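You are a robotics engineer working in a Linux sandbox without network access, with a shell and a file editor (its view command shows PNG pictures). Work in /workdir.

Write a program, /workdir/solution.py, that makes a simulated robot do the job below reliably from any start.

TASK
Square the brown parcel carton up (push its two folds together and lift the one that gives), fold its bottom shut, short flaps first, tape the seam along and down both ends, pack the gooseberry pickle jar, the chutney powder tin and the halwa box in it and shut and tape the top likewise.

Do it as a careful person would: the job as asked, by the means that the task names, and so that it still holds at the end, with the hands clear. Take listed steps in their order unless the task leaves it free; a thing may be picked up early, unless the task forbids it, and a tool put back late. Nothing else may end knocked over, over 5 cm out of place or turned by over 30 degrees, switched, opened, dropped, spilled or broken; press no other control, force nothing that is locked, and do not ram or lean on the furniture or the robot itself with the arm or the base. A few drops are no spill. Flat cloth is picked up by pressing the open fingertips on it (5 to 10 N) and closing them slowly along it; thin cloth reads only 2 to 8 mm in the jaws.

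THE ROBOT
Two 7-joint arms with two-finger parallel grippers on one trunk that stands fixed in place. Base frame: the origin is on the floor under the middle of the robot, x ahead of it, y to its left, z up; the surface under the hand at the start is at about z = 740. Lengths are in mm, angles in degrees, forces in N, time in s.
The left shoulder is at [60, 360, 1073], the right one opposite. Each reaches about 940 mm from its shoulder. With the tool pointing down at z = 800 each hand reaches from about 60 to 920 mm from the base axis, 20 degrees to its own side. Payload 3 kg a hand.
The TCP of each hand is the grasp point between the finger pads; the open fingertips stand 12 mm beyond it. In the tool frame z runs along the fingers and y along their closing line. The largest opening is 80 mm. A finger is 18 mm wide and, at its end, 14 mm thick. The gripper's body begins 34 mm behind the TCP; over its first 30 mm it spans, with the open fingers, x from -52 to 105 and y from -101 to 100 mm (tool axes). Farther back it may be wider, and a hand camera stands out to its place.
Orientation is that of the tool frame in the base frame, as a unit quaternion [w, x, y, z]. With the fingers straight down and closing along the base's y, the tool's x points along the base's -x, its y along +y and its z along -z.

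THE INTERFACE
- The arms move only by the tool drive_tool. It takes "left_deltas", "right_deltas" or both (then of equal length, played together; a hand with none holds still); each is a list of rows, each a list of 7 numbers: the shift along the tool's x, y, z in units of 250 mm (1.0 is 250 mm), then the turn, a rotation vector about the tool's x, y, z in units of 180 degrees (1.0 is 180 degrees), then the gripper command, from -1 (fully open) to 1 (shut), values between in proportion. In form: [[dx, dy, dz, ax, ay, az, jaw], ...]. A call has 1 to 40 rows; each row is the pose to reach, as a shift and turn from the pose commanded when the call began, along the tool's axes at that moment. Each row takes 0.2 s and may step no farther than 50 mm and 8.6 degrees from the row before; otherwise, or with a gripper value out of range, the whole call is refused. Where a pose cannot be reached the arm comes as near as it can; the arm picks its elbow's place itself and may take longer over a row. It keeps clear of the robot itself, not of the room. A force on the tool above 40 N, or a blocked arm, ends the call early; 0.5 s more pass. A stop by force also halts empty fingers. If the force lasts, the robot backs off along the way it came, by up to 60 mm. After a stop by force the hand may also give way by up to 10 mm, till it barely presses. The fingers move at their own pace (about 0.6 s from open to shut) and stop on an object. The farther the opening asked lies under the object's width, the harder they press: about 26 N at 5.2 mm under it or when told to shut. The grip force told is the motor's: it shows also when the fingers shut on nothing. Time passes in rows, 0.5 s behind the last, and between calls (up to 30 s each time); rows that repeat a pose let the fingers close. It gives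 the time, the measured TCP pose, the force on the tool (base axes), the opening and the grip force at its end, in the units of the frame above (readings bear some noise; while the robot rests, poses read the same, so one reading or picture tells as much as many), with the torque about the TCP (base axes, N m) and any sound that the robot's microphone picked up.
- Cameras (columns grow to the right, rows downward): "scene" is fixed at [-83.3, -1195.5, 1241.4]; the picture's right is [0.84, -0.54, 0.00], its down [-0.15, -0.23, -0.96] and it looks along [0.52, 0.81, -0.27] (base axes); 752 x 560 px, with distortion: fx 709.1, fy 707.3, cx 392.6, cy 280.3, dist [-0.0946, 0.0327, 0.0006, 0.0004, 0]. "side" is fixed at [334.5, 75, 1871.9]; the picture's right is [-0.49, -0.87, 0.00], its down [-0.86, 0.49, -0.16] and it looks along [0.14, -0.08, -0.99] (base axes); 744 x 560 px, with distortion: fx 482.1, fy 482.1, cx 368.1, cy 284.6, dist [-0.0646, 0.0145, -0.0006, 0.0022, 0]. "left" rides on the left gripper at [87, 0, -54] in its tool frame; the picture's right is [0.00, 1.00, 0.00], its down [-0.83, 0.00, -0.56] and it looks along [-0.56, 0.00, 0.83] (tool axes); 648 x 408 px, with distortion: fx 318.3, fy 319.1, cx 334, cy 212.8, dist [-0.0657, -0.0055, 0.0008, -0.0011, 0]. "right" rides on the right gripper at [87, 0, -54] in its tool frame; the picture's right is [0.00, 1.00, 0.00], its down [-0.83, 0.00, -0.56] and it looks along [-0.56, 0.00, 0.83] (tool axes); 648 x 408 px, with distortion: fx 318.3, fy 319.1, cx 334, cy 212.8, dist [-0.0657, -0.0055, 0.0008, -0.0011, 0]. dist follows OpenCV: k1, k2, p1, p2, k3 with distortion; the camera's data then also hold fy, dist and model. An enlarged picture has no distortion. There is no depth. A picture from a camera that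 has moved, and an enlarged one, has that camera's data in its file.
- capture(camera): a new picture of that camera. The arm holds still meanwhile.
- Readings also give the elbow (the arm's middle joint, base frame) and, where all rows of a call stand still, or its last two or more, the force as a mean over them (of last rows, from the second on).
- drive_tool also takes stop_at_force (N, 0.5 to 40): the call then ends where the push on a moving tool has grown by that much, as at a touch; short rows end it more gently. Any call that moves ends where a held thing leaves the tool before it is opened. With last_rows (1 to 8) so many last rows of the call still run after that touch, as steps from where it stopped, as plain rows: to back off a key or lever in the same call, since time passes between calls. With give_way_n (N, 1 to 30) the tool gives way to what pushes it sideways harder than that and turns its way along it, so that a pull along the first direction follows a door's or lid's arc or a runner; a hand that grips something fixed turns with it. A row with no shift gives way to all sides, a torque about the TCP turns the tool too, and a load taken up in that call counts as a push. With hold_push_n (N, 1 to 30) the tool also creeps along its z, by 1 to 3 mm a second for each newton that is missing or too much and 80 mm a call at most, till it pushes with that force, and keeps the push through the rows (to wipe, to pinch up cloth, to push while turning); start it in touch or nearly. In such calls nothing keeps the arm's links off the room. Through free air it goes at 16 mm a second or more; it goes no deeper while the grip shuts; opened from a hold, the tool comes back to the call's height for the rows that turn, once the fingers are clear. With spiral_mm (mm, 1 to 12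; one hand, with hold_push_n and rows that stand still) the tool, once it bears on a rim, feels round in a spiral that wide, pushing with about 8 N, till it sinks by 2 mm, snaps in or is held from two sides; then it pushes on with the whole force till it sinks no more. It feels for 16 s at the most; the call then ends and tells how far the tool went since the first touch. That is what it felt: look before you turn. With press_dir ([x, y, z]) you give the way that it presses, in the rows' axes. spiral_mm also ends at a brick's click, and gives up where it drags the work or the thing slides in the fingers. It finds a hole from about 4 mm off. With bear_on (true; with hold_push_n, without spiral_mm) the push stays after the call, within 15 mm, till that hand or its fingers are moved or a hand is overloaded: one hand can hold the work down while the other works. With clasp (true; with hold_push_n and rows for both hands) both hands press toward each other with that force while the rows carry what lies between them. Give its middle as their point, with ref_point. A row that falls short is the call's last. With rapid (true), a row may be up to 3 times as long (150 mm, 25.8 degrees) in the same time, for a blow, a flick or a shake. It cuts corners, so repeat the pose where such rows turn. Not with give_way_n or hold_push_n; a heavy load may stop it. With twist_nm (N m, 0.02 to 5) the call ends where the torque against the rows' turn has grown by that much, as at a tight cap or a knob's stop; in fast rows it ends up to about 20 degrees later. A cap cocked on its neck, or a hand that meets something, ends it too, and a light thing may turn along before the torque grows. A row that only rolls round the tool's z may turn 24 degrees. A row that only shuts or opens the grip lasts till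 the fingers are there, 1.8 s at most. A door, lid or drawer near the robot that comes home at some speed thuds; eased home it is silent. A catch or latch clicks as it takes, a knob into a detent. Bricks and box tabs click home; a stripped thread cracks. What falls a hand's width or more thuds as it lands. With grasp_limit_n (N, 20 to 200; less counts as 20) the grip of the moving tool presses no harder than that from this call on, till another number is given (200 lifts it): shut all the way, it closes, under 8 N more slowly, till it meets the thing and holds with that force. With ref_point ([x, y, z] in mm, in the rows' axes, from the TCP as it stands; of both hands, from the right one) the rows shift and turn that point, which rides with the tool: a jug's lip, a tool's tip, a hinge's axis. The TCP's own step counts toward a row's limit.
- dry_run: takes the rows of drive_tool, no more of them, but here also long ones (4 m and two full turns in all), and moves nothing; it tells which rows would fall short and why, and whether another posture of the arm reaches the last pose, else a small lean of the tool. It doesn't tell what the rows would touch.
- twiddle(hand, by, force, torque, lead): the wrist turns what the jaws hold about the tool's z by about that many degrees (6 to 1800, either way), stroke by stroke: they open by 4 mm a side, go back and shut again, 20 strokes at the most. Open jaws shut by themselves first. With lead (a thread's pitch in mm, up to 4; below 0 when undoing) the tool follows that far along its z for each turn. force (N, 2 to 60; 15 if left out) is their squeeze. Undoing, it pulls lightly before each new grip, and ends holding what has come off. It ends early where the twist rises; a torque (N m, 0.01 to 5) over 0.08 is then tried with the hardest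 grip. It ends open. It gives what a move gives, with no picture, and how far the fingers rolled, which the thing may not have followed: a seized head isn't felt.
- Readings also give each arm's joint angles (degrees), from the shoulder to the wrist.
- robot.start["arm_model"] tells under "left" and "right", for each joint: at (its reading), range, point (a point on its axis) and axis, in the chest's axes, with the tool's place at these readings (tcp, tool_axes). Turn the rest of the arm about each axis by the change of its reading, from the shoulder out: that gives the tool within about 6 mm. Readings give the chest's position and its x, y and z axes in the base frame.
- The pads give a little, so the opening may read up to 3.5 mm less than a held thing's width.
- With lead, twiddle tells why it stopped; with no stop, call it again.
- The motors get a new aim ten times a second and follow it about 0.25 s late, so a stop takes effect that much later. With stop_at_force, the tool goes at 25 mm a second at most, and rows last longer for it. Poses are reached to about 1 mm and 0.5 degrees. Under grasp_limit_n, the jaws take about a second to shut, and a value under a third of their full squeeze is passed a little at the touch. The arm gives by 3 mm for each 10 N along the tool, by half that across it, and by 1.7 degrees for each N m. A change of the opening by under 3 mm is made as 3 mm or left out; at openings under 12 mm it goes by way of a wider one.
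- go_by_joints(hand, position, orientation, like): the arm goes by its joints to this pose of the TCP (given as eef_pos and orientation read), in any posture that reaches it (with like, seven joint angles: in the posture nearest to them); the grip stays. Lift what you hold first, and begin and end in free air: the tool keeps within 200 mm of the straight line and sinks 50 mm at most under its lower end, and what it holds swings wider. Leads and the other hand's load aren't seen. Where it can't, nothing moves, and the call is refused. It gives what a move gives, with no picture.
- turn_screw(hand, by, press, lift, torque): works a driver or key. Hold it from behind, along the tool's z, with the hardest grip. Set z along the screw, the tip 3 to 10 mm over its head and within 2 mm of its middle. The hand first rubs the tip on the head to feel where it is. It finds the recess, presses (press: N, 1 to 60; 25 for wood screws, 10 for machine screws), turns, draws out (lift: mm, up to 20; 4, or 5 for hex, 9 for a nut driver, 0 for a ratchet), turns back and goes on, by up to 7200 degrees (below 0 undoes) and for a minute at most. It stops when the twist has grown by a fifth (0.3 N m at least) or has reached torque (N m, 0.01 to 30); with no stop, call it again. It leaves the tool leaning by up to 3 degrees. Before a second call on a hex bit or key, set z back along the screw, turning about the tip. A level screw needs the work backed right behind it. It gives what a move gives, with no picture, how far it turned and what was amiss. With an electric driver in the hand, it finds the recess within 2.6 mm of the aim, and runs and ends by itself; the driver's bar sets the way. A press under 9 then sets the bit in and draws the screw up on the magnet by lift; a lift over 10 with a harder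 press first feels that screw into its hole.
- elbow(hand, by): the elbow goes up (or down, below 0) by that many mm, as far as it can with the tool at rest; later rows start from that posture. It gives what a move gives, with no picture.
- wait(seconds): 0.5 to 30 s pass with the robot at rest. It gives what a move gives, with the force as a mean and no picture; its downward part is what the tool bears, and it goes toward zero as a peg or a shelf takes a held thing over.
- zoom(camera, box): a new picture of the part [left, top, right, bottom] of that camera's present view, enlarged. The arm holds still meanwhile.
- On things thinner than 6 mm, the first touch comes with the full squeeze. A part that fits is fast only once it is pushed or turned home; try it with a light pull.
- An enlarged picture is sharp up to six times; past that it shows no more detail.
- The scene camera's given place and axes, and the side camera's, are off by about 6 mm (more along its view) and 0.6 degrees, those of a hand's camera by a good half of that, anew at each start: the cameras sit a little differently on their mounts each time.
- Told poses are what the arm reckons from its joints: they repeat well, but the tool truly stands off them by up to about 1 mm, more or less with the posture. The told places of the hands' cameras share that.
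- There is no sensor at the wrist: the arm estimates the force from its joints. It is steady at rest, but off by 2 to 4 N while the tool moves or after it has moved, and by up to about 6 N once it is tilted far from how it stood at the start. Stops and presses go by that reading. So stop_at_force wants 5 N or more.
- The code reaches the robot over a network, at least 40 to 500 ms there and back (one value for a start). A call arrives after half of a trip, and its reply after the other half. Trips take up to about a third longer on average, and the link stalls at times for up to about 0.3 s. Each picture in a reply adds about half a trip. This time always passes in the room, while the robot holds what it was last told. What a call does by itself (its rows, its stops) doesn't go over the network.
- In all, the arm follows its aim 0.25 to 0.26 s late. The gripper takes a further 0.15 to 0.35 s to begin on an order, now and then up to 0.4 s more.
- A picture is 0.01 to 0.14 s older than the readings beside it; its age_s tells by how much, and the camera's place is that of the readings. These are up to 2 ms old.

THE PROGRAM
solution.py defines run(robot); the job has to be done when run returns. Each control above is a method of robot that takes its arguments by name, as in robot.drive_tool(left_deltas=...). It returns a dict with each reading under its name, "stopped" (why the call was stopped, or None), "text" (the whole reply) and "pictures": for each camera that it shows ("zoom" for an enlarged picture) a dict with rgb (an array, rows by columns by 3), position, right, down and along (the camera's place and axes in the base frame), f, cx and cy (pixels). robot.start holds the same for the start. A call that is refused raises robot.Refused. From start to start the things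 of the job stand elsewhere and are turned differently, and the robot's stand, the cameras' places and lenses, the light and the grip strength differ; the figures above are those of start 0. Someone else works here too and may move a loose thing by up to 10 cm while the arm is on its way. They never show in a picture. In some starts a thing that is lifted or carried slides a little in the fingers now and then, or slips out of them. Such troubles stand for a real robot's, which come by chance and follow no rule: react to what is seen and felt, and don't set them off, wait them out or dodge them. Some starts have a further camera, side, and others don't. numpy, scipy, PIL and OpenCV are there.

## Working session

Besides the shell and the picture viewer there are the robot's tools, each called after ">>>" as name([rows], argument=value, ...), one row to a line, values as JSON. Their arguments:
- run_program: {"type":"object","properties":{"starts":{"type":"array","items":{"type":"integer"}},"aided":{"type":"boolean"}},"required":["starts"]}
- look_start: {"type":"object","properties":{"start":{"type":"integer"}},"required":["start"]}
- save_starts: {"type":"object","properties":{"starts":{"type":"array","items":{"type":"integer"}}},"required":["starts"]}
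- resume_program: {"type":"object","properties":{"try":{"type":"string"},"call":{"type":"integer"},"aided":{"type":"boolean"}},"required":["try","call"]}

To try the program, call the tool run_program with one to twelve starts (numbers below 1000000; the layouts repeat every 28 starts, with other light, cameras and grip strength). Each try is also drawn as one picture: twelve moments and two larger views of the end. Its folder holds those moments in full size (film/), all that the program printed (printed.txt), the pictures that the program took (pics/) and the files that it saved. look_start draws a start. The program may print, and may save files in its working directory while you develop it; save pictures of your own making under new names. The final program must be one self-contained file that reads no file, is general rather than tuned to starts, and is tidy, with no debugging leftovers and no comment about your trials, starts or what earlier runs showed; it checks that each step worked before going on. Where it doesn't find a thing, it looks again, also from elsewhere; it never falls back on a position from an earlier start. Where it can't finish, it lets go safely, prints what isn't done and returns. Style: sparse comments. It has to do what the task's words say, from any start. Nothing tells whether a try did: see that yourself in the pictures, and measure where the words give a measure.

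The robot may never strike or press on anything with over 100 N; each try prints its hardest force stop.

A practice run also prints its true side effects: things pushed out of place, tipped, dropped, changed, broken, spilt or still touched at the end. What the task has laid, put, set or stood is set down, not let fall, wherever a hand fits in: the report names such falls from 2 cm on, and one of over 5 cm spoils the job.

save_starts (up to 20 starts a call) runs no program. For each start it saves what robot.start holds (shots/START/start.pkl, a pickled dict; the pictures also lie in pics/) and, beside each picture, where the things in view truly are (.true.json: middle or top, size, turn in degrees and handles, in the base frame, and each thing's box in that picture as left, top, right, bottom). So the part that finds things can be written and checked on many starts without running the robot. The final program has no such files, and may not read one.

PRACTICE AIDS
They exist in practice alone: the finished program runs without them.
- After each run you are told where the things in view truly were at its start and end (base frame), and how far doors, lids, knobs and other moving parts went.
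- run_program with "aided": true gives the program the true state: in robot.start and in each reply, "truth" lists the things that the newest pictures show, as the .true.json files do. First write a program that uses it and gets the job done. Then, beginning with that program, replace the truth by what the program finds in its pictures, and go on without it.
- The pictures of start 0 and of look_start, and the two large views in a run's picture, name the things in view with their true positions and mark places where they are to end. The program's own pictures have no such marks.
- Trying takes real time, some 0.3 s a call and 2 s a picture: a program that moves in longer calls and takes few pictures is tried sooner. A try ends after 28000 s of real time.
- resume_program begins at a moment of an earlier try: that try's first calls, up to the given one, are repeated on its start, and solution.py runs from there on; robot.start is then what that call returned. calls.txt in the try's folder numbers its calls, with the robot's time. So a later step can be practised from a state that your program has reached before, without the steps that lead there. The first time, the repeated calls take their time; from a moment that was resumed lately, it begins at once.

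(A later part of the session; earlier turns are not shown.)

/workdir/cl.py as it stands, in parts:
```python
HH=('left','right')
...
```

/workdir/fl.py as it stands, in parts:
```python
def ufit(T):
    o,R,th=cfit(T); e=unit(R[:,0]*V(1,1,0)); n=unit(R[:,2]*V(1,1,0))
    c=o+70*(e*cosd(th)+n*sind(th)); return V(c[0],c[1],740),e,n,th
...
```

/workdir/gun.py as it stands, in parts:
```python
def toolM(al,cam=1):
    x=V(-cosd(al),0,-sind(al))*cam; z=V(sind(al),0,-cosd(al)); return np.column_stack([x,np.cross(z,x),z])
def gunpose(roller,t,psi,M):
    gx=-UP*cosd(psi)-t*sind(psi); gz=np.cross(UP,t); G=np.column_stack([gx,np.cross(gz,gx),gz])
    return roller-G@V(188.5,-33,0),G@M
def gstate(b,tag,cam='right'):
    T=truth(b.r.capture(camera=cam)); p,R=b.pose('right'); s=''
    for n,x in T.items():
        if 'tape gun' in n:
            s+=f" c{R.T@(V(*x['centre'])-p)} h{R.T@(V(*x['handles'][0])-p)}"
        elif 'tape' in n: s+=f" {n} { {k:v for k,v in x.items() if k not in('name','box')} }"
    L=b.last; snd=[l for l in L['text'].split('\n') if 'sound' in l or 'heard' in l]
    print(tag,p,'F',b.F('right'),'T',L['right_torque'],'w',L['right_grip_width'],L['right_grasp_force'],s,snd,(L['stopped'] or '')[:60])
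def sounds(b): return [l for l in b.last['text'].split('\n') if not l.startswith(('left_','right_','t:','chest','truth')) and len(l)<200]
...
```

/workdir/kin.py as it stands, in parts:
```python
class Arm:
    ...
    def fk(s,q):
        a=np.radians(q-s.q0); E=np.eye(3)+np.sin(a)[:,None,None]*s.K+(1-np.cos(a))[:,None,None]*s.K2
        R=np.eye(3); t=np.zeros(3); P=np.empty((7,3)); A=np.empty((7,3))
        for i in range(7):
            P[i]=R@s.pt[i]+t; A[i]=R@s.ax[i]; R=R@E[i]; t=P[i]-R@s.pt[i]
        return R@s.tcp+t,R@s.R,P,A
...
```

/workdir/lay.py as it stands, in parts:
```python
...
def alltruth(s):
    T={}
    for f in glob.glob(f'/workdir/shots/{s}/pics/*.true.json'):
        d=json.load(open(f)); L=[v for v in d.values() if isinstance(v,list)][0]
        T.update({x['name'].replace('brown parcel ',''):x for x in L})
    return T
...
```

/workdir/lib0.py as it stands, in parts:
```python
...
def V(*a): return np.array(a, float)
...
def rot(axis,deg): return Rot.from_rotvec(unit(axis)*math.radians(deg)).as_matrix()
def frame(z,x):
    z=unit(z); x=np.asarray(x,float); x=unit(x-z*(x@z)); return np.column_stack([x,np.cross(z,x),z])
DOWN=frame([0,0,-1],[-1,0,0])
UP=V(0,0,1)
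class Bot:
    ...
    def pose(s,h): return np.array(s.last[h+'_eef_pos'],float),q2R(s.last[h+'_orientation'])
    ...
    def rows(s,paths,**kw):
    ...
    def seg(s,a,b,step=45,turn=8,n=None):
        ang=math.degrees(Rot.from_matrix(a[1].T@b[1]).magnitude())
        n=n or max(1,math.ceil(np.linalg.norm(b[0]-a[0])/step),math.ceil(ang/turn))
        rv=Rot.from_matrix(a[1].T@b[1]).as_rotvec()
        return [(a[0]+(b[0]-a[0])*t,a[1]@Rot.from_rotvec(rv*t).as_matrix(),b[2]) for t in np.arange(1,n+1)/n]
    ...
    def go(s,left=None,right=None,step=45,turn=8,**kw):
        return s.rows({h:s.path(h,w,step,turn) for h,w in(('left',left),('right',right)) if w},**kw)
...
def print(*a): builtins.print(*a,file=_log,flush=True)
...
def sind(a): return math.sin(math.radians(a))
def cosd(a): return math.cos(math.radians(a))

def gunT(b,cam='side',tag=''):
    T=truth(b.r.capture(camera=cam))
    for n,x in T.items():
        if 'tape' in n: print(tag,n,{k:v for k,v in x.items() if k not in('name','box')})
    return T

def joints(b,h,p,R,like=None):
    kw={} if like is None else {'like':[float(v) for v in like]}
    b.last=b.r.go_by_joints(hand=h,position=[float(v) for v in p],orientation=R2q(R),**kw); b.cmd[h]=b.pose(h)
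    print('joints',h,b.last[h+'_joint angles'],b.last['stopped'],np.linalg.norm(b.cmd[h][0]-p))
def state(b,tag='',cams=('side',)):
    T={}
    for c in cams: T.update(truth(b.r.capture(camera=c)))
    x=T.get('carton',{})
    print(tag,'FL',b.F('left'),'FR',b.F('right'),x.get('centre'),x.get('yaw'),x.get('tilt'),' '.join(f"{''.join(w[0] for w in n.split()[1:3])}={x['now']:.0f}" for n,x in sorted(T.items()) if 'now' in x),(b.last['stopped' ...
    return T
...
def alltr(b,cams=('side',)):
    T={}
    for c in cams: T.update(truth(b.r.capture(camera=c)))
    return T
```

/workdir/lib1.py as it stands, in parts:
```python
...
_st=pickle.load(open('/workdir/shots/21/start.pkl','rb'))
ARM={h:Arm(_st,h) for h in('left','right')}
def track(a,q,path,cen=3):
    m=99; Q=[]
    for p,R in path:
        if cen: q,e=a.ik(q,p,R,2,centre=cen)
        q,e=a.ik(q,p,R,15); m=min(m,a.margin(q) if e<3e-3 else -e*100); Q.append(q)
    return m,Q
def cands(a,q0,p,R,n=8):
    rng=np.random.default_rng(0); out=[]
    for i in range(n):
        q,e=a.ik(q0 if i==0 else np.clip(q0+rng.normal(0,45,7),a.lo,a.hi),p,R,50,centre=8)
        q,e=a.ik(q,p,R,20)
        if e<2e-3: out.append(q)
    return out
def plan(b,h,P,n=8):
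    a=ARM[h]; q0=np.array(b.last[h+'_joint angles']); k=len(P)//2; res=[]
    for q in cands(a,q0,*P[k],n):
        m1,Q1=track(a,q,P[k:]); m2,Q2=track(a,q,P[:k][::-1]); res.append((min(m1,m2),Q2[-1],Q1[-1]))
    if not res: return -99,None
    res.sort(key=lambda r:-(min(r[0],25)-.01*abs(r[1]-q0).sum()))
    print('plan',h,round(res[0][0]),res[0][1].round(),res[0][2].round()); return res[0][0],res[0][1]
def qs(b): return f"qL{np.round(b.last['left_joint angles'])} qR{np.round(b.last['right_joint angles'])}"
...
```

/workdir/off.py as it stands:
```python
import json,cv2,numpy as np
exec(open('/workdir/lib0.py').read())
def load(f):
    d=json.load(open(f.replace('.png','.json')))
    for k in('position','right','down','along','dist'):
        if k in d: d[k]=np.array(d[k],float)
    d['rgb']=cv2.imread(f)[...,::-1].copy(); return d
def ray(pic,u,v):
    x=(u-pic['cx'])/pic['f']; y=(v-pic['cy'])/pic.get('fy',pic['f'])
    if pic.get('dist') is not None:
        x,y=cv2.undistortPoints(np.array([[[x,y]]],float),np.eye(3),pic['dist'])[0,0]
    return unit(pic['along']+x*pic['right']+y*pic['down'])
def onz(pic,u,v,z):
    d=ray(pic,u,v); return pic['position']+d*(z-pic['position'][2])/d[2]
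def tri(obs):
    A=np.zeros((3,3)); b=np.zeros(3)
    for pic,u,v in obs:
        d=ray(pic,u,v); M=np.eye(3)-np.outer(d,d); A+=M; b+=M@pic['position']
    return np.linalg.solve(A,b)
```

View /workdir/view/out.png

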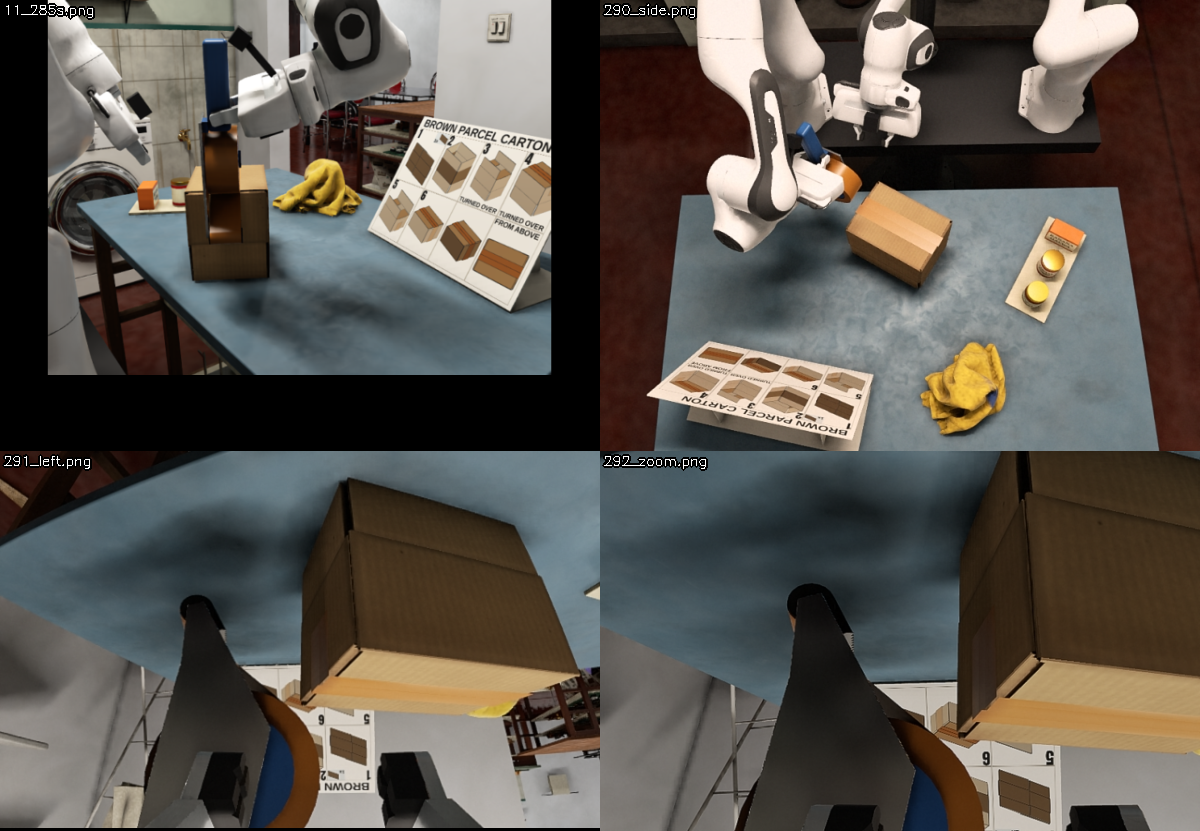

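```bash
cd /workdir && cat > fp.py <<'E'
def flip_pose(c,e,g,ph,sg,p0=22,half=103.5):
    u=rot(e,sg*ph)@-UP; w=-g*e; p=p0*cosd(ph); R=frame(w*cosd(p)+u*sind(p),u); k=-9*np.sign(p)
    return c-w*half+u*k-R@V(k,0,12),R
E
cat > kt8.py <<'E'
exec(open('lib0.py').read()); print=builtins.print
for f in('kin','lib1','fp'): exec(open(f+'.py').read())
def best(h,P):
    a=ARM[h]; q0=np.array(_st[h+'_joint angles']); k=len(P)//2; res=[]
    for q in cands(a,q0,*P[k],8):
        m1,Q1=track(a,q,P[k:]); m2,Q2=track(a,q,P[:k][::-1]); res.append((min(m1,m2),Q2[-1],Q1[-1]))
    return max(res,key=lambda r:r[0]) if res else (-99,q0,q0)
for x,A in((460,240),(540,230),(610,220),(610,250)):
  for ax,half in((0,103.5),(90,73.5)):
    e=rot(UP,A+ax)@V(1,0,0)
    for sg in(1,-1):
        s=''
        for h,g in(('left',-1),('right',1)):
            P=[flip_pose(V(x,-90,740+np.interp(ph,[0,60,120,180],[100,150,150,74])),e,g,ph,sg,22,half) for ph in np.linspace(0,180,13)]
            m,q0,q1=best(h,P); W=ARM[h].fk(q1)[2]; s+=f'{h[0]} {m:.0f} {q0.round().astype(int)} {q1.round().astype(int)} wz{W[5,2]-740:.0f} '
        print(x,A,ax,sg,s)
E
time python3 kt8.py
```

```text
460 240 0 1 l -99 [  1 -19  -1 147   0  52   1] [  1 -19  -1 147   0  52   1] wz490 r 9 [  94  -78 -114  149  155    3  102] [ 106  -53 -114  156  122   25  -28] wz229 
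460 240 0 -1 l 55 [  17   38    3  110   69   75 -147] [ 24  41  -5 109  73  78  30] wz227 r 2 [  42    9  -33  165  127   68 -171] [ 30  16 -21 163 128  71   5] wz238 
460 240 90 1 l -7 [ -26   65   68  150 -164   79  119] [  49   23    9  144 -148   58  -11] wz237 r -119 [ 58  84 -75  85  89 144 119] [ 38  59 -36  86  59 115  14] wz236 
460 240 90 -1 l -71 [ -21   45   67  154  164   70 -209] [-42  99  61 149 164  80 -90] wz158 r 41 [  -1   48   14   91   31   97 -149] [ 23  52 -16  88  47 106  20] wz233 
540 230 0 1 l -101 [ 161  -73 -125   80   10   72 -116] [ 143  -99  -86   90  -53   72 -209] wz306 r -2 [-76  69  68 146 153  17 119] [-21  21  30 154 138  56  -3] wz238 
540 230 0 -1 l 30 [  14   56    5   77   55   88 -136] [22 60 -7 74 64 93 41] wz219 r 9 [  24   12  -11  157  140   61 -171] [  8  18   4 155 140  62   4] wz238 
540 230 90 1 l -33 [-49  99  68 139 164  53  81] [-20  50  55 137 164  53 -43] wz215 r -123 [ 149  -72 -125   80    1   90 -122] [ 128  -99  -83   92  -53   92 -209] wz325 
540 230 90 -1 l -39 [  -7   33   46  138  164   50 -207] [-48  99  65 136 164  52 -96] wz150 r 30 [   0   55    9   78   38  100 -144] [ 16  59 -14  75  53 107  28] wz228 
610 220 0 1 l -99 [  1 -19  -1 147   0  52   1] [  1 -19  -1 147   0  52   1] wz490 r -1 [-68  66  67 142 163  28 119] [-21  26  34 146 152  51  -8] wz238 
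610 220 0 -1 l -99 [  1 -19  -1 147   0  52   1] [  1 -19  -1 147   0  52   1] wz490 r -8 [   6   16   10  149  153   53 -175] [-27  28  38 146 152  50 -10] wz237 
610 220 90 1 l -21 [-33  66  64 121 164  28 119] [ 14  34  20 123 160  42  -3] wz238 r -116 [ 151  -76 -126   70    4   89 -119] [ 132  -99  -81   85  -53   87 -209] wz339 
610 220 90 -1 l -19 [  29   29    6  125  160   42 -174] [-24  57  55 120 164  32 -41] wz218 r -62 [ 164  -99 -102    6  -23  140 -127] [ 156  -75 -135   67   11   89   56] wz202 
610 250 0 1 l -81 [ 154  -69 -125   92   21   52 -116] [ 136  -99  -92   97  -56   53 -209] wz262 r -12 [ 114  -96 -100  111  136  -27  119] [ 115  -68 -112  134   61   10   28] wz228 
610 250 0 -1 l 41 [  15   50    0   88   71   77 -137] [19 53 -4 86 75 79 41] wz218 r 33 [  20   26  -17  134  106   68 -156] [  9  29  -7 133 105  65  20] wz233 
610 250 90 1 l -5 [ -22   66   65  130 -161   71  119] [  53   33   -6  123 -145   46  -12] wz237 r -99 [ 30  -2   4 132   0  50  34] [ 30  -2   4 132   0  50  34] wz470 
610 250 90 -1 l -75 [ -11   44   55  134  164   60 -209] [-36  99  70 130 164  76 -91] wz169 r -99 [ 30  -2   4 132   0  50  34] [ 30  -2   4 132   0  50  34] wz470 
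real	0m4.190s
user	0m3.617s
sys	0m0.181s
```

```bash
cd /workdir && cat > fp.py <<'E'
def flip_pose(c,e,g,ph,sg,p0=22,half=103.5,pm=0):
    u=rot(e,sg*ph)@-UP; w=-g*e; p=p0*cosd(ph)+pm*sind(ph); R=frame(w*cosd(p)+u*sind(p),u); k=-9*np.sign(p)
    return c-w*half+u*k-R@V(k,0,12),R
E
cat > kt8.py <<'E'
exec(open('lib0.py').read()); print=builtins.print
for f in('kin','lib1','fp'): exec(open(f+'.py').read())
def best(h,P):
    a=ARM[h]; q0=np.array(_st[h+'_joint angles']); k=len(P)//2; res=[]
    for q in cands(a,q0,*P[k],5):
        m1,Q1=track(a,q,P[k:]); m2,Q2=track(a,q,P[:k][::-1]); res.append((min(m1,m2),Q2[-1],Q1[-1]))
    return max(res,key=lambda r:r[0]) if res else (-99,q0,q0)
for x,A in((460,240),(540,230),(610,220)):
    e=rot(UP,A)@V(1,0,0); sg=-1
    for h,g in(('left',-1),('right',1)):
      for p0 in(22,35):
        s=''
        for pm in(-25,-12,0,12,25):
            P=[flip_pose(V(x,-110,740+np.interp(ph,[0,60,120,180],[100,150,150,74])),e,g,ph,sg,p0,103.5,pm) for ph in np.linspace(0,180,13)]
            m,q0,q1=best(h,P); s+=f'{m:.0f} '
        print(x,A,h,p0,s,q0.round(),q1.round())
E
time python3 kt8.py
```

```text
460 240 left 22 46 52 54 50 42  [  12.   39.   11.  109.   66.   71. -145.] [ 25.  42.  -4. 107.  74.  77.  31.]
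460 240 left 35 44 48 52 48 42  [  16.   33.   10.  113.   61.   60. -139.] [ 30.  37.  -5. 111.  68.  65.  36.]
460 240 right 22 -99 -6 2 5 8  [  41.    9.  -36.  166.  122.   69. -171.] [ 28.  16. -23. 164. 124.  72.   5.]
460 240 right 35 -99 -10 -2 2 4  [  46.    1.  -34.  164.  122.   47. -164.] [ 33.   8. -21. 163. 125.  51.  12.]
540 230 left 22 32 32 28 -5 -99  [  1. -19.  -1. 147.  -0.  52.   1.] [  1. -19.  -1. 147.  -0.  52.   1.]
540 230 left 35 32 28 20 -72 -99  [  1. -19.  -1. 147.  -0.  52.   1.] [  1. -19.  -1. 147.  -0.  52.   1.]
540 230 right 22 -20 1 9 11 13  [  36.   13.  -26.  159.  137.   64. -168.] [ 18.  17.  -9. 156. 137.  65.   7.]
540 230 right 35 -80 -20 1 9 11  [  41.    8.  -26.  155.  134.   43. -162.] [ 22.  12.  -7. 154. 136.  45.  13.]
610 220 left 22 -26 -99 -99 -99 -99  [  1. -19.  -1. 147.  -0.  52.   1.] [  1. -19.  -1. 147.  -0.  52.   1.]
610 220 left 35 -32 -99 -99 -99 -99  [  1. -19.  -1. 147.  -0.  52.   1.] [  1. -19.  -1. 147.  -0.  52.   1.]
610 220 right 22 -41 -14 -3 4 8  [  33.   16.  -18.  151.  151.   58. -168.] [  8.  21.   5. 148. 150.  58.   4.]
610 220 right 35 -78 -67 -26 -11 -0  [  38.   13.  -19.  146.  147.   38. -161.] [ 10.  17.   6. 144. 150.  37.   9.]
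real	0m4.623s
user	0m4.400s
sys	0m0.048s
```

```bash
cd /workdir && python3 lay.py && cat > t1.py <<'E'
exec(open('lay.py').read().split("if __name__")[0]); print=builtins.print
for s in range(28):
    T=alltruth(s); yaw=T['carton inside']['yaw']; c=V(*T['carton inside']['top'])+rot(UP,yaw)@V(0,45,0)
    o=f"{s:2d} c {c[0]:.0f},{c[1]:.0f},{yaw:.0f}"
    for n,x in T.items():
        if n.startswith('carton') and 'leaflet' not in n: continue
        if any(k in n for k in('jar','tin','halwa')): continue
        o+=f" | {n.split()[-1][:5]} {x['centre'][0]:.0f},{x['centre'][1]:.0f},{x.get('yaw',0):.0f}"
    print(o)
E
python3 t1.py
```

```text
 0 c 439,-9,-83 | board 560,269,-154 | gun 518,-354,17 | leafl 834,-346,-101
 1 c 392,-189,-93 | board 597,96,-1 | leafl 758,-527,-97 | t-shi 779,-80,0 | gun 460,-538,10
 2 c 589,-202,-67 | board 671,117,-39 | gun 597,-544,13
 3 c 571,-184,-31 | gun 568,-503,22 | board 508,151,-62
 4 c 632,-100,-73 | board 540,222,-36 | gun 594,-433,13
 5 c 624,-68,-93 | board 592,234,-165 | gun 581,-390,9
 6 c 478,-138,-96 | board 503,121,139
 7 c 638,-56,-89 | board 650,187,73 | gun 619,-463,-13
 8 c 590,-10,-90 | board 629,261,-79 | gun 620,-380,10
 9 c 548,-78,-80 | board 583,177,81
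10 c 585,-78,-38 | board 679,172,-98 | gun 617,-482,24
11 c 547,-85,-79 | board 677,226,-140
12 c 528,-243,-122 | board 563,47,38 | gun 513,-588,9
13 c 657,-117,-63 | board 598,165,-59 | gun 655,-458,7
14 c 540,-210,-90 | board 513,90,-85 | gun 570,-580,10
15 c 590,-60,-90 | board 523,241,3
16 c 525,-205,-80 | board 621,155,-119 | gun 567,-530,35
17 c 558,-127,-88 | board 633,107,75
18 c 540,-110,-90 | board 626,192,-125
19 c 697,-32,-101 | gun 720,-380,10 | board 793,288,13
20 c 648,-151,-61 | gun 666,-485,27 | board 658,204,76
21 c 490,-10,-90 | board 529,295,59
22 c 504,-125,-77 | board 556,157,-168 | gun 550,-429,11
23 c 540,-160,-90 | gun 570,-530,10 | board 502,144,-157
24 c 688,-136,-103 | board 599,177,158
25 c 638,-186,-87 | gun 641,-523,6 | board 740,141,106
26 c 690,-160,-90 | board 721,41,-80
27 c 491,3,-88 | board 607,246,104 | leafl 855,-381,-96 | gun 554,-439,9
```

View /workdir/view/a.png

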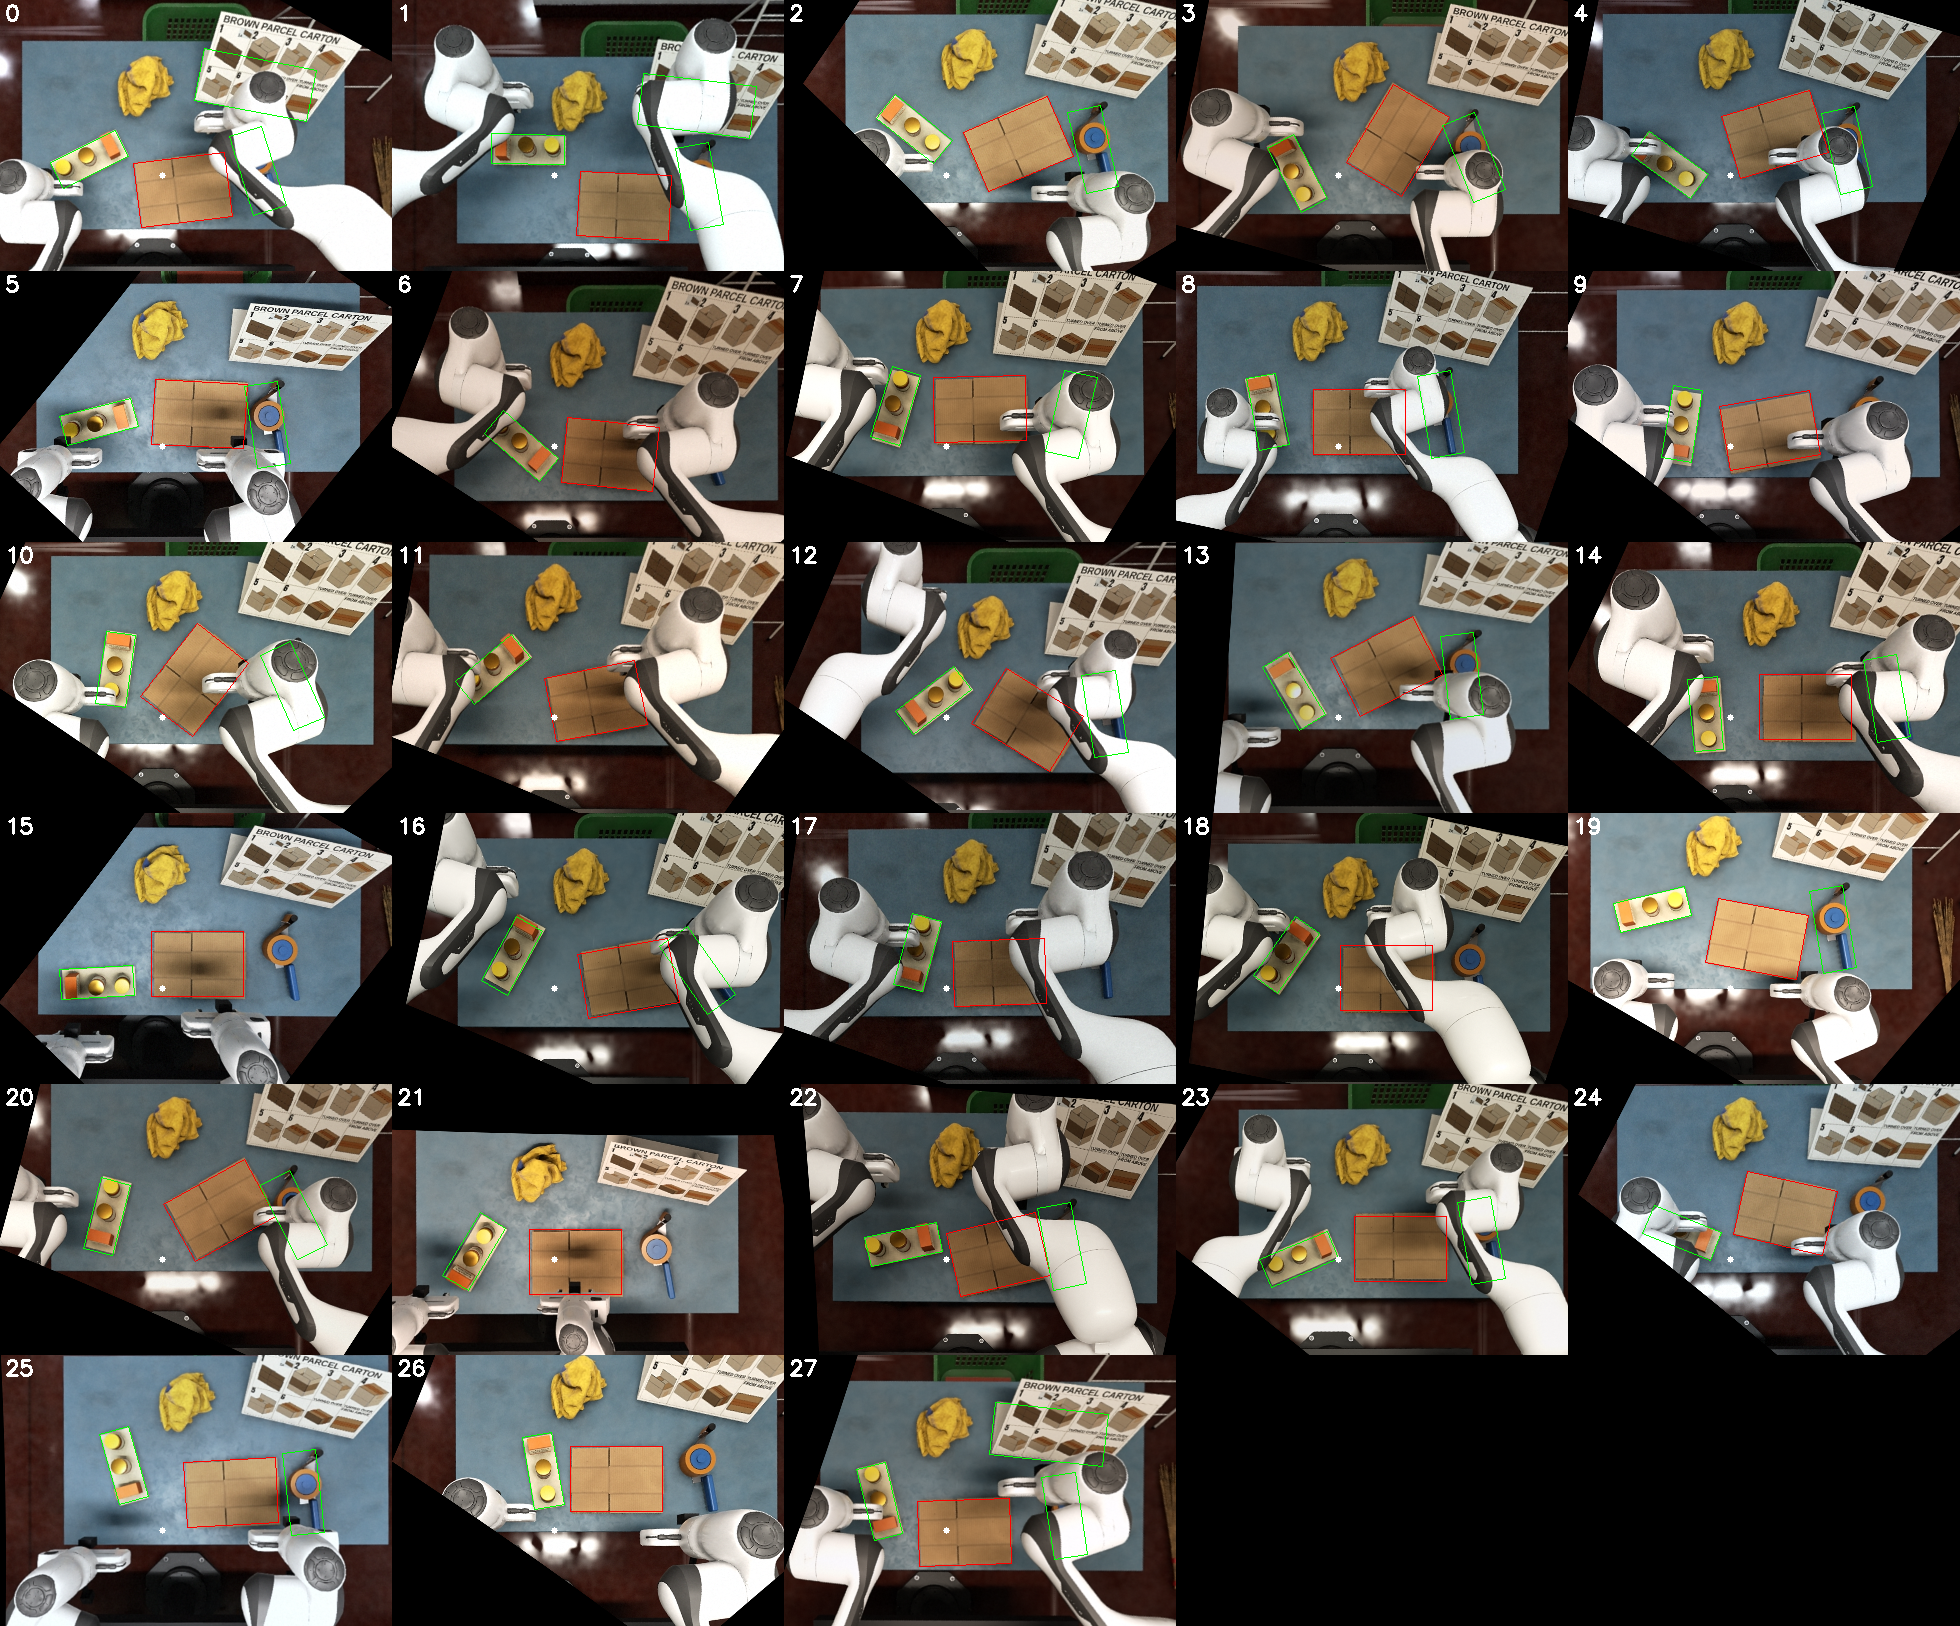

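```bash
cd /workdir && cat kt6.py kt7.py; grep -n "G(" runs/04[0-3]_start21/solution.py | grep -v gunpose | cut -c1-220 | tail -20
```

```text
import sys
exec(open('lib0.py').read()); exec(open('kin.py').read()); exec(open('lib1.py').read()); exec(open('gun.py').read()); print=builtins.print
a=ARM['right']
def sweep(c,A,H,cam):
    e=V(cosd(A),sind(A),0); M=toolM(17 if cam==1 else 32,cam)
    W=[(-116,-38,-62),(-116,-20,-68),(-116,0,-70),(-110,10,-50),(-100,12,-30),(-80,12,-10),(-40,12,5),(0,12,10),(40,12,10),(80,12,20),(100,12,40),(110,10,60),(116,0,80),(116,-10,92),(116,-38,85)]
    return [gunpose(c+e*s+UP*(H+z),e,ps,M) for s,z,ps in W]
def best(P,n=6):
    k=len(P)//2; res=[]
    for q in cands(a,V(0,0,0,110,0,70,-30),*P[k],n):
        m1,Q1=track(a,q,P[k:]); m2,Q2=track(a,q,P[:k][::-1]); Q=np.array(Q2[::-1]+Q1)
        if abs(np.diff(Q,axis=0)).max()>60: continue
        res.append((min(m1,m2),Q))
    return max(res,key=lambda r:r[0]) if res else (-99,None)
if __name__=='__main__':
  cam=int(sys.argv[1])
  for x in(400,500,600):
    for y in(-300,-150,0):
        print(cam,x,y,' '.join(f"{A}:{best(sweep(V(x,y,740),A,108,cam))[0]:.0f}" for A in range(60,301,20)),flush=True)
import sys
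exec(open('kt6.py').read().split("if __name__")[0])
def sw(c,A,H,cam,W):
    e=V(cosd(A),sind(A),0); M=toolM(17 if cam==1 else 32,cam)
    return [gunpose(c+e*s+UP*(H+z),e,ps,M) for s,z,ps in W]
N=[(-116,-38,-55),(-116,0,-55),(-110,10,-40),(-100,12,-25),(-80,12,-10),(-40,12,5),(0,12,10),(80,12,10)]
F=[(20,12,10),(80,12,20),(100,12,40),(110,10,60),(116,0,80),(116,-38,82)]
cam=int(sys.argv[1])
for nm,W in(('N',N),('F',F)):
  for x in(450,600):
    for y in(-450,-300,-150,0):
        r=[(A,best(sw(V(x,y,740),A,108,cam,W),10)[0]) for A in range(0,360,20)]
        print(nm,cam,x,y,' '.join(f"{A}:{m:.0f}" for A,m in r if m>3),flush=True)
runs/040_start21/solution.py:285:    b.go(right=[G(114,-10,60)],step=6); st('114')
runs/040_start21/solution.py:287:        b.go(right=[G(s,-10,60)],step=6); st(s)
runs/040_start21/solution.py:290:        b.go(right=[G(104,z,60)],step=6); st(z)
runs/040_start21/solution.py:293:        b.go(right=[G(106+max(0,42-ps)*.45,-65,ps)],step=6,turn=4); st(ps)
runs/040_start21/solution.py:295:    b.go(right=[G(125,-70,30)],step=6); st('off')
runs/040_start21/solution.py:296:    b.go(right=[G(150,-60,45)],step=6); st('off')
runs/041_start21/solution.py:286:    b.go(right=[G(118,-4,70),G(118,-6,80),G(118,-8,90),G(118,-10,98)],step=16); st('118'); print(qs(b))
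runs/041_start21/solution.py:288:        b.go(right=[G(s,-10,98)],step=6); st(s)
runs/041_start21/solution.py:291:        b.go(right=[G(112,z,98)],step=6); st(z)
runs/041_start21/solution.py:293:    b.go(right=[G(125,-60,98)],step=6); st('off')
runs/041_start21/solution.py:294:    b.go(right=[G(150,-60,90)],step=6); st('off')
runs/042_start21/solution.py:287:        b.go(right=[G(*w)],step=20,turn=5)
runs/043_start21/solution.py:287:        b.go(right=[G(s,-45,10)],step=20,turn=5)
```

```bash
cd /workdir && cat > kt9.py <<'E'
import sys
exec(open('kt6.py').read().split("if __name__")[0])
def sw(c,A,H,cam,W):
    e=V(cosd(A),sind(A),0); M=toolM(17,cam)
    return [gunpose(c+e*s+UP*(H+z),e,ps,M) for s,z,ps in W]
W=[(-125,-42,4),(-95,-42,-4),(-95,-5,-4),(-100,12,4),(-40,12,8),(20,12,10),(80,12,20),(100,12,40),(110,10,60),(116,0,80),(116,-40,85)]
H=int(sys.argv[1])
for x in(470,540,610):
    for y in(-50,-150,-280):
        r=[(A,best(sw(V(x,y,740),A,H,1,W),8)[0]) for A in list(range(0,360,10))]
        print(H,x,y,' '.join(f"{A}:{m:.0f}" for A,m in r if m>2),flush=True)
E
(python3 kt9.py 174 > /tmp/a.txt & python3 kt9.py 106 > /tmp/b.txt; wait); cat /tmp/a.txt /tmp/b.txt
```

```text
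174 470 -50 80:10 90:14 100:10 110:11 120:11 130:4 220:8 230:20 240:35 250:49 260:42 270:30
174 470 -150 50:4 80:4 90:9 100:8 120:7 210:3 220:16 230:29 240:43 250:51 260:46 270:41 280:33 290:18
174 470 -280 30:2 90:4 110:7 200:8 210:20 220:33 230:45 240:51 250:46 260:41 270:36 280:30
174 540 -50 80:21 90:23 100:13 110:10 120:11 130:18 140:14 210:7 220:18 230:33
174 540 -150 60:11 70:13 80:17 90:13 100:10 110:12 210:13 220:26 230:41 240:41 250:26
174 540 -280 40:5 50:4 60:7 70:12 80:11 90:11 100:14 110:11 200:15 210:29 220:43 230:52 240:46 250:40 260:31
174 610 -50 90:20 100:12 110:9 120:12 130:14 140:3 200:7
174 610 -150 70:21 80:20 90:12 100:10 110:12 120:19 200:11 210:23
174 610 -280 60:20 70:16 80:11 90:10 100:13 110:12 190:10 200:23 210:37
106 470 -50 80:10 90:12 100:3 140:3 220:10 230:23 240:35 250:45 260:40 270:37 280:32
106 470 -150 80:3 210:5 220:17 230:29 240:42 250:54 260:51 270:43 280:32
106 470 -280 200:9 210:20 220:32 230:44 240:54 250:51 260:43 270:34 280:21
106 540 -50 90:17 100:3 130:3 140:3 210:11 220:24 230:35
106 540 -150 70:12 80:15 200:4 210:15 220:28 230:42 240:40 250:34
106 540 -280 50:4 60:6 70:7 110:6 120:4 190:5 200:16 210:29 220:42 230:49 240:47 250:42 260:30
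106 610 -50 90:14 130:7 170:3 180:4 190:5 200:11 210:6
106 610 -150 80:15 120:6 190:4 200:15 210:27
106 610 -280 60:18 70:8 110:8 180:3 190:13 200:26 210:38
```

```bash
cd /workdir && cat > fp.py <<'E'
def flip_pose(c,e,g,ph,sg,p,half=103.5):
    u=rot(e,sg*ph)@-UP; w=-g*e; R=frame(w*cosd(p)+u*sind(p),u); k=-9*np.sign(p)
    return c-w*half+u*k-R@V(k,0,12),R
def flip_path(c0,A0,c1,A1,Am,g,dx=0,p0=45,p1=33,z0=100,half=103.5,N=1):
    K=np.array([(0,0,0,0,p0),(0,.0,0,40,p0),(15,.8,0,70,p0*.8),(45,1,0,75,p0*.5),(90,1,0,70,0),(135,1,1,65,-p1*.6),(165,.8,1,50,-p1*.9),(180,0,1,12,-p1),(180,0,1,-26,-p1)],float); P=[]
    for t in np.linspace(0,len(K)-1,(len(K)-1)*N+1):
        ph,m,k,z,p=[np.interp(t,range(len(K)),K[:,j]) for j in range(5)]
        A=A0+(A1-A0)*k; A+=(Am-A)*m; c=c0+(c1-c0)*k+V(dx*m,0,z0+z)
        P.append(flip_pose(c,V(cosd(A),sind(A),0),g,ph,-1,p,half))
    return P
E
cat > kt8.py <<'E'
exec(open('lib0.py').read()); print=builtins.print
for f in('kin','lib1','fp'): exec(open(f+'.py').read())
def best(h,P):
    a=ARM[h]; q0=np.array(_st[h+'_joint angles']); k=len(P)//2; res=[]
    for q in cands(a,q0,*P[k],5):
        m1,Q1=track(a,q,P[k:]); m2,Q2=track(a,q,P[:k][::-1]); res.append((min(m1,m2),Q2[-1],Q1[-1]))
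    return max(res,key=lambda r:r[0]) if res else (-99,q0,q0)
if __name__=='__main__':
  for x,A0,A1s,dx in((450,255,(255,),30),(500,245,(245,),0),(545,235,(235,245),0),(595,218,(218,230,245,260),-30)):
    for y in(-60,-180,-300):
      for A1 in A1s:
        s=''
        for h,g in(('left',-1),('right',1)):
            m,q0,q1=best(h,flip_path(V(x,y,740),A0,V(x,y,740),A1,262,g,dx,N=2)); s+=f'{h[0]} {m:.0f} {q0.round().astype(int)} {q1.round().astype(int)} '
        print(x,y,A0,A1,s)
E
time python3 kt8.py
```

```text
450 -60 255 255 l 35 [  -2   22   29  133   65   38 -136] [ -5  30  28 130  72  46  31] r 16 [  44    4  -24  156  103   38 -151] [ 33  13 -20 155 111  56  16] 
450 -180 255 255 l 45 [  38   27    0  121   78   41 -132] [ 25  33  10 119  86  48  35] r 12 [  40    2  -42  159   83   45 -152] [ 31  16 -40 156  92  66  14] 
450 -300 255 255 l 40 [  43   37    6  104   73   35 -120] [ 26  44  23 103  80  35  44] r 18 [  23    7  -47  153   66   56 -155] [ 23  26 -51 148  78  80  12] 
500 -60 245 245 l 38 [   0   31   24  117   47   48 -130] [ -1  39  22 112  55  56  40] r 19 [  41    7  -19  152  114   34 -150] [ 30  14 -15 153 122  52  16] 
500 -180 245 245 l 48 [  34   36   -2  104   63   53 -128] [ 24  43   7 101  68  58  44] r 15 [  39    4  -38  156   95   42 -150] [ 31  16 -36 155 104  62  17] 
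500 -300 245 245 l 43 [  39   47    3   86   59   50 -115] [27 54 16 85 62 50 55] r 19 [  24    8  -44  152   78   52 -152] [ 23  24 -48 148  88  75  16] 
545 -60 235 235 l 46 [   4   42   20   96   35   61 -127] [ 4 50 17 90 43 70 46] r 23 [  39   10  -14  147  127   29 -151] [ 27  16  -8 149 136  47  14] 
545 -60 235 245 l 46 [   4   42   20   96   35   61 -127] [  2  43  18 103  53  61  43] r 25 [  39   10  -14  147  127   29 -151] [ 24  18 -10 145 118  50  19] 
545 -180 235 235 l 43 [  36   49  -10   81   57   70 -127] [27 56 -1 76 60 74 49] r 19 [  36    7  -30  153  108   37 -149] [ 27  15 -28 153 116  56  18] 
545 -180 235 245 l 50 [  30   49   -1   82   51   66 -124] [22 48  7 91 64 61 48] r 19 [  38    7  -33  153  108   37 -149] [ 26  20 -31 147 103  62  21] 
545 -300 235 235 l 27 [  36   64    2   56   48   68 -111] [29 72 11 50 50 71 65] r 20 [  25    9  -40  152   89   47 -149] [ 22  21 -42 149  99  68  19] 
545 -300 235 245 l 35 [  36   64    2   56   48   68 -111] [28 60 13 73 59 56 60] r 20 [  25    9  -40  152   89   47 -149] [ 19  26 -42 142  89  74  20] 
595 -60 218 218 l -7 [  27   69  -19   45   53   99 -133] [-3 81 47 46  0 93 61] r 2 [  49   15  -19  139  153   20 -157] [ 34  18  -8 145 162  41   9] 
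595 -60 218 230 l 31 [  20   68   -3   46   39   95 -130] [17 63 -2 64 52 88 47] r 11 [  49   15  -19  139  153   20 -157] [ 30  19 -10 143 140  44  17] 
595 -60 218 245 l 31 [  20   68   -3   46   39   95 -130] [18 49 -3 89 62 73 43] r 11 [  49   15  -19  139  153   20 -157] [ 26  23 -13 137 115  51  25] 
595 -60 218 260 l 31 [  20   68   -3   46   39   95 -130] [ 18  40  -2 107  76  60  40] r 11 [  49   15  -19  139  153   20 -157] [ 23  29 -15 128  95  59  30] 
595 -180 218 218 l -20 [  10   76   40   44    0   85 -112] [ 18  93  43  14   5 102  67] r 21 [  37    9  -24  148  134   28 -152] [ 29  15 -21 152 143  48  15] 
595 -180 218 230 l -13 [  14   75   32   42    8   86 -114] [23 78  1 38 53 89 60] r 24 [  37    9  -24  148  134   28 -152] [ 25  18 -23 148 122  53  20] 
595 -180 218 245 l -13 [  14   75   32   42    8   86 -114] [25 56  1 78 64 68 52] r 24 [  37    9  -24  148  134   28 -152] [ 21  24 -26 139 101  61  25] 
595 -180 218 260 l -13 [  14   75   32   42    8   86 -114] [26 45  3 97 79 53 47] r 24 [  37    9  -24  148  134   28 -152] [ 18  31 -27 128  85  70  27] 
595 -300 218 218 l -42 [  22   80   36   33    3   85 -106] [21 90 47 25  1 91 72] r 20 [  28    9  -34  151  113   36 -148] [ 25  18 -37 152 123  57  20] 
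595 -300 218 230 l -34 [  22   80   36   33    3   85 -106] [11 85 53 45  0 72 77] r 21 [  30    9  -35  151  113   36 -148] [ 22  23 -39 145 106  65  23] 
595 -300 218 245 l -34 [  22   80   36   33    3   85 -106] [27 70 12 54 53 62 67] r 21 [  30    9  -35  151  113   36 -148] [ 17  31 -39 134  91  74  25] 
595 -300 218 260 l -34 [  22   80   36   33    3   85 -106] [26 56 16 80 68 41 59] r 21 [  30    9  -35  151  113   36 -148] [ 14  38 -38 120  79  84  25] 
real	0m4.681s
user	0m4.438s
sys	0m0.114s
```

```bash
cd /workdir && cat > exp3.py <<'E'
def run(robot):
    b=Bot(robot); c,e,n,th=ufit(alltr(b)); print(c,e,n,th)
    b.go(left=[(V(420,250,1150),DOWN,56)])
    G=rot(UP,10); p=V(520,-380,769)+G@V(-47,-17.5,0); R=G@toolM(17)
    b.go(right=[(b.cmd['right'][0]+UP*60,),(p+UP*330,R)]); print(qs(b),b.last['stopped'])
    b.go(right=[(p+UP*30,R)],step=30); gstate(b,'above')
    b.go(right=[(p,R)],step=6); gstate(b,'down')
    b.go(right=[(p,R,56)]*3); b.go(right=[(p+UP*250,R)]); gunT(b)
    P={h:flip_path(c,238.5,c,245,262,g,20,N=4) for h,g in(('left',-1),('right',1))}
    for h,g in(('left',-1),('right',1)):
        p,R=P[h][0]; pre=(p+g*e*25,R); hi=(p+g*e*45+UP*250,R)
        m,q=plan(b,h,[hi,pre]+P[h][::2]); joints(b,h,*hi,q)
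    b.go(**{h:[(P[h][0][0]+g*e*25,P[h][0][1],56)] for h,g in(('left',-1),('right',1))})
    b.go(**{h:[(P[h][0][0]+g*e*2,)] for h,g in(('left',-1),('right',1))},step=8); state(b,'near',('side','scene'))
    def mv(i,j):
        Q={}
        for h in HH:
            a=(*b.cmd[h],b.jaw[h]); Q[h]=[]
            for k in range(i,j):
                nx=(*P[h][k],b.jaw[h]); Q[h]+=b.seg(a,nx,n=2); a=nx
        b.rows(Q,clasp=True,hold_push_n=8); print([l for l in sounds(b) if l][:6]); T=state(b,j,('side','scene')); print(qs(b), [(b.pose(h)[0]-P[h][j-1][0]) for h in HH])
    for i,j in((1,5),(5,13),(13,21),(21,29)):
        mv(i,j)
        if b.last['stopped']: return
E
cat lib0.py kin.py lib1.py cl.py fl.py gun.py fp.py exp3.py > solution.py
```

```text
(no output)
```

>>> resume_program(try="043_start21", call=246, aided=true)

```text
start 21: the program ran to its end; ended at 324 s after 28 calls; force stops 0; side effects: parcel right is still touched; parcel left is still touched; picture: runs/045_start21/film.png
truly, at the start (base frame, mm): brown parcel carton middle [490.0, -10.0, 742.0], turned -90.0 degrees; gooseberry pickle jar middle [606.0, 249.0, 782.0], turned 59.0 degrees; brown parcel carton inside top [445.0, -10.0, 813.0], turned -90.0 degrees; chutney powder tin middle [529.0, 295.0, 783.0], turned 59.0 degrees; halwa box middle [452.0, 341.0, 778.0], turned 59.0 degrees; brown parcel carton back wall middle [490.0, -150.0, 751.0], turned to 178.0 degrees (shut 90.0, open 0.0); brown parcel carton left wall middle [490.0, 20.0, 748.0], turned to 2.0 degrees (shut 90.0, open 0.0); brown parcel carton back bottom flap middle [404.0, -150.0, 751.0], turned to 0.0 degrees (shut 90.0, open 0.0); brown parcel carton right wall middle [490.0, -180.0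, 744.0], turned to 2.0 degrees (shut 90.0, open 0.0); brown parcel carton front bottom flap middle [404.0, -10.0, 742.0], turned to 0.0 degrees (shut 90.0, open 0.0); brown parcel carton back top flap middle [576.0, -150.0, 751.0], turned to 0.0 degrees (shut 90.0, open 0.0); brown parcel carton left bottom flap middle [408.0, 20.0, 748.0], turned to 0.0 degrees (shut 90.0, open 0.0); brown parcel carton front top flap middle [576.0, -10.0, 742.0], turned to 0.0 degrees (shut 90.0, open 0.0); brown parcel carton right bottom flap middle [408.0, -180.0, 744.0], turned to -0.0 degrees (shut 90.0, open 0.0); brown parcel carton left top flap middle [572.0, 20.0, 748.0], turned to 0.0 degrees (shut 90.0, open 0.0); food board middle [529.0, 295.0, 744.0], turned 59.0 degrees
truly, at the end (base frame, mm): brown parcel carton middle [361.0, -38.0, 861.0], turned -113.0 degrees; gooseberry pickle jar middle [606.0, 249.0, 782.0], turned 59.0 degrees; brown parcel carton inside top [427.0, -66.0, 906.0], turned -113.0 degrees; chutney powder tin middle [529.0, 295.0, 783.0], turned 59.0 degrees; halwa box middle [452.0, 341.0, 778.0], turned 59.0 degrees; brown parcel carton right wall middle [387.0, -162.0, 861.0], turned to 88.6 degrees (shut 90.0, open 0.0); brown parcel carton left wall middle [466.0, 26.0, 861.0], turned to 88.6 degrees (shut 90.0, open 0.0); brown parcel carton right bottom flap middle [401.0, -129.0, 908.0], turned to 90.0 degrees (shut 90.0, open 0.0); brown parcel carton left bottom flap middle [452.0, -6.0, 908.0], turned to 90.0 degrees (shut 90.0, open 0.0); brown parcel carton right top flap middle [387.0, -162.0, 779.0], turned to 0.0 degrees (shut 90.0, open 0.0); brown parcel carton left top flap middle [466.0, 26.0, 779.0], turned to -0.0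 degrees (shut 90.0, open 0.0); brown parcel carton back wall middle [492.0, -97.0, 861.0], turned to 91.4 degrees (shut 90.0, open 0.0); brown parcel carton back bottom flap middle [459.0, -83.0, 912.0], turned to 90.3 degrees (shut 90.0, open 0.0); brown parcel carton back top flap middle [492.0, -97.0, 775.0], turned to -0.1 degrees (shut 90.0, open 0.0); brown parcel carton front bottom flap middle [394.0, -52.0, 912.0], turned to 90.3 degrees (shut 90.0, open 0.0); brown parcel carton front top flap middle [362.0, -39.0, 775.0], turned to 1.2 degrees (shut 90.0, open 0.0)
truly, parts that move: brown parcel carton back wall turns from 90 (shut) to 0 (open) degrees: 178 at the start, 91.4 to 178 on the way, 91.4 at the end; brown parcel carton left wall turns from 90 (shut) to 0 (open) degrees: 2 at the start, 2 to 88.6 on the way, 88.6 at the end; brown parcel carton back bottom flap turns from 90 (shut) to 0 (open) degrees: 0 at the start, 0 to 90.3 on the way, 90.3 at the end; brown parcel carton right wall turns from 90 (shut) to 0 (open) degrees: 2 at the start, 2 to 88.6 on the way, 88.6 at the end; brown parcel carton front bottom flap turns from 90 (shut) to 0 (open) degrees: 0 at the start, 0 to 90.3 on the way, 90.3 at the end; brown parcel carton back top flap turns from 90 (shut) to 0 (open) degrees: 0 at the start, -1.2 to 1.6 on the way, -0.1 at the end; brown parcel carton left bottom flap turns from 90 (shut) to 0 (open) degrees: 0 at the start, 0 to 90 on the way, 90 at the end; brown parcel carton front top flap turns from 90 (shut) to 0 (open) degrees: 0 at the start, 0 to 1.7 on the way, 1.2 at the end
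```

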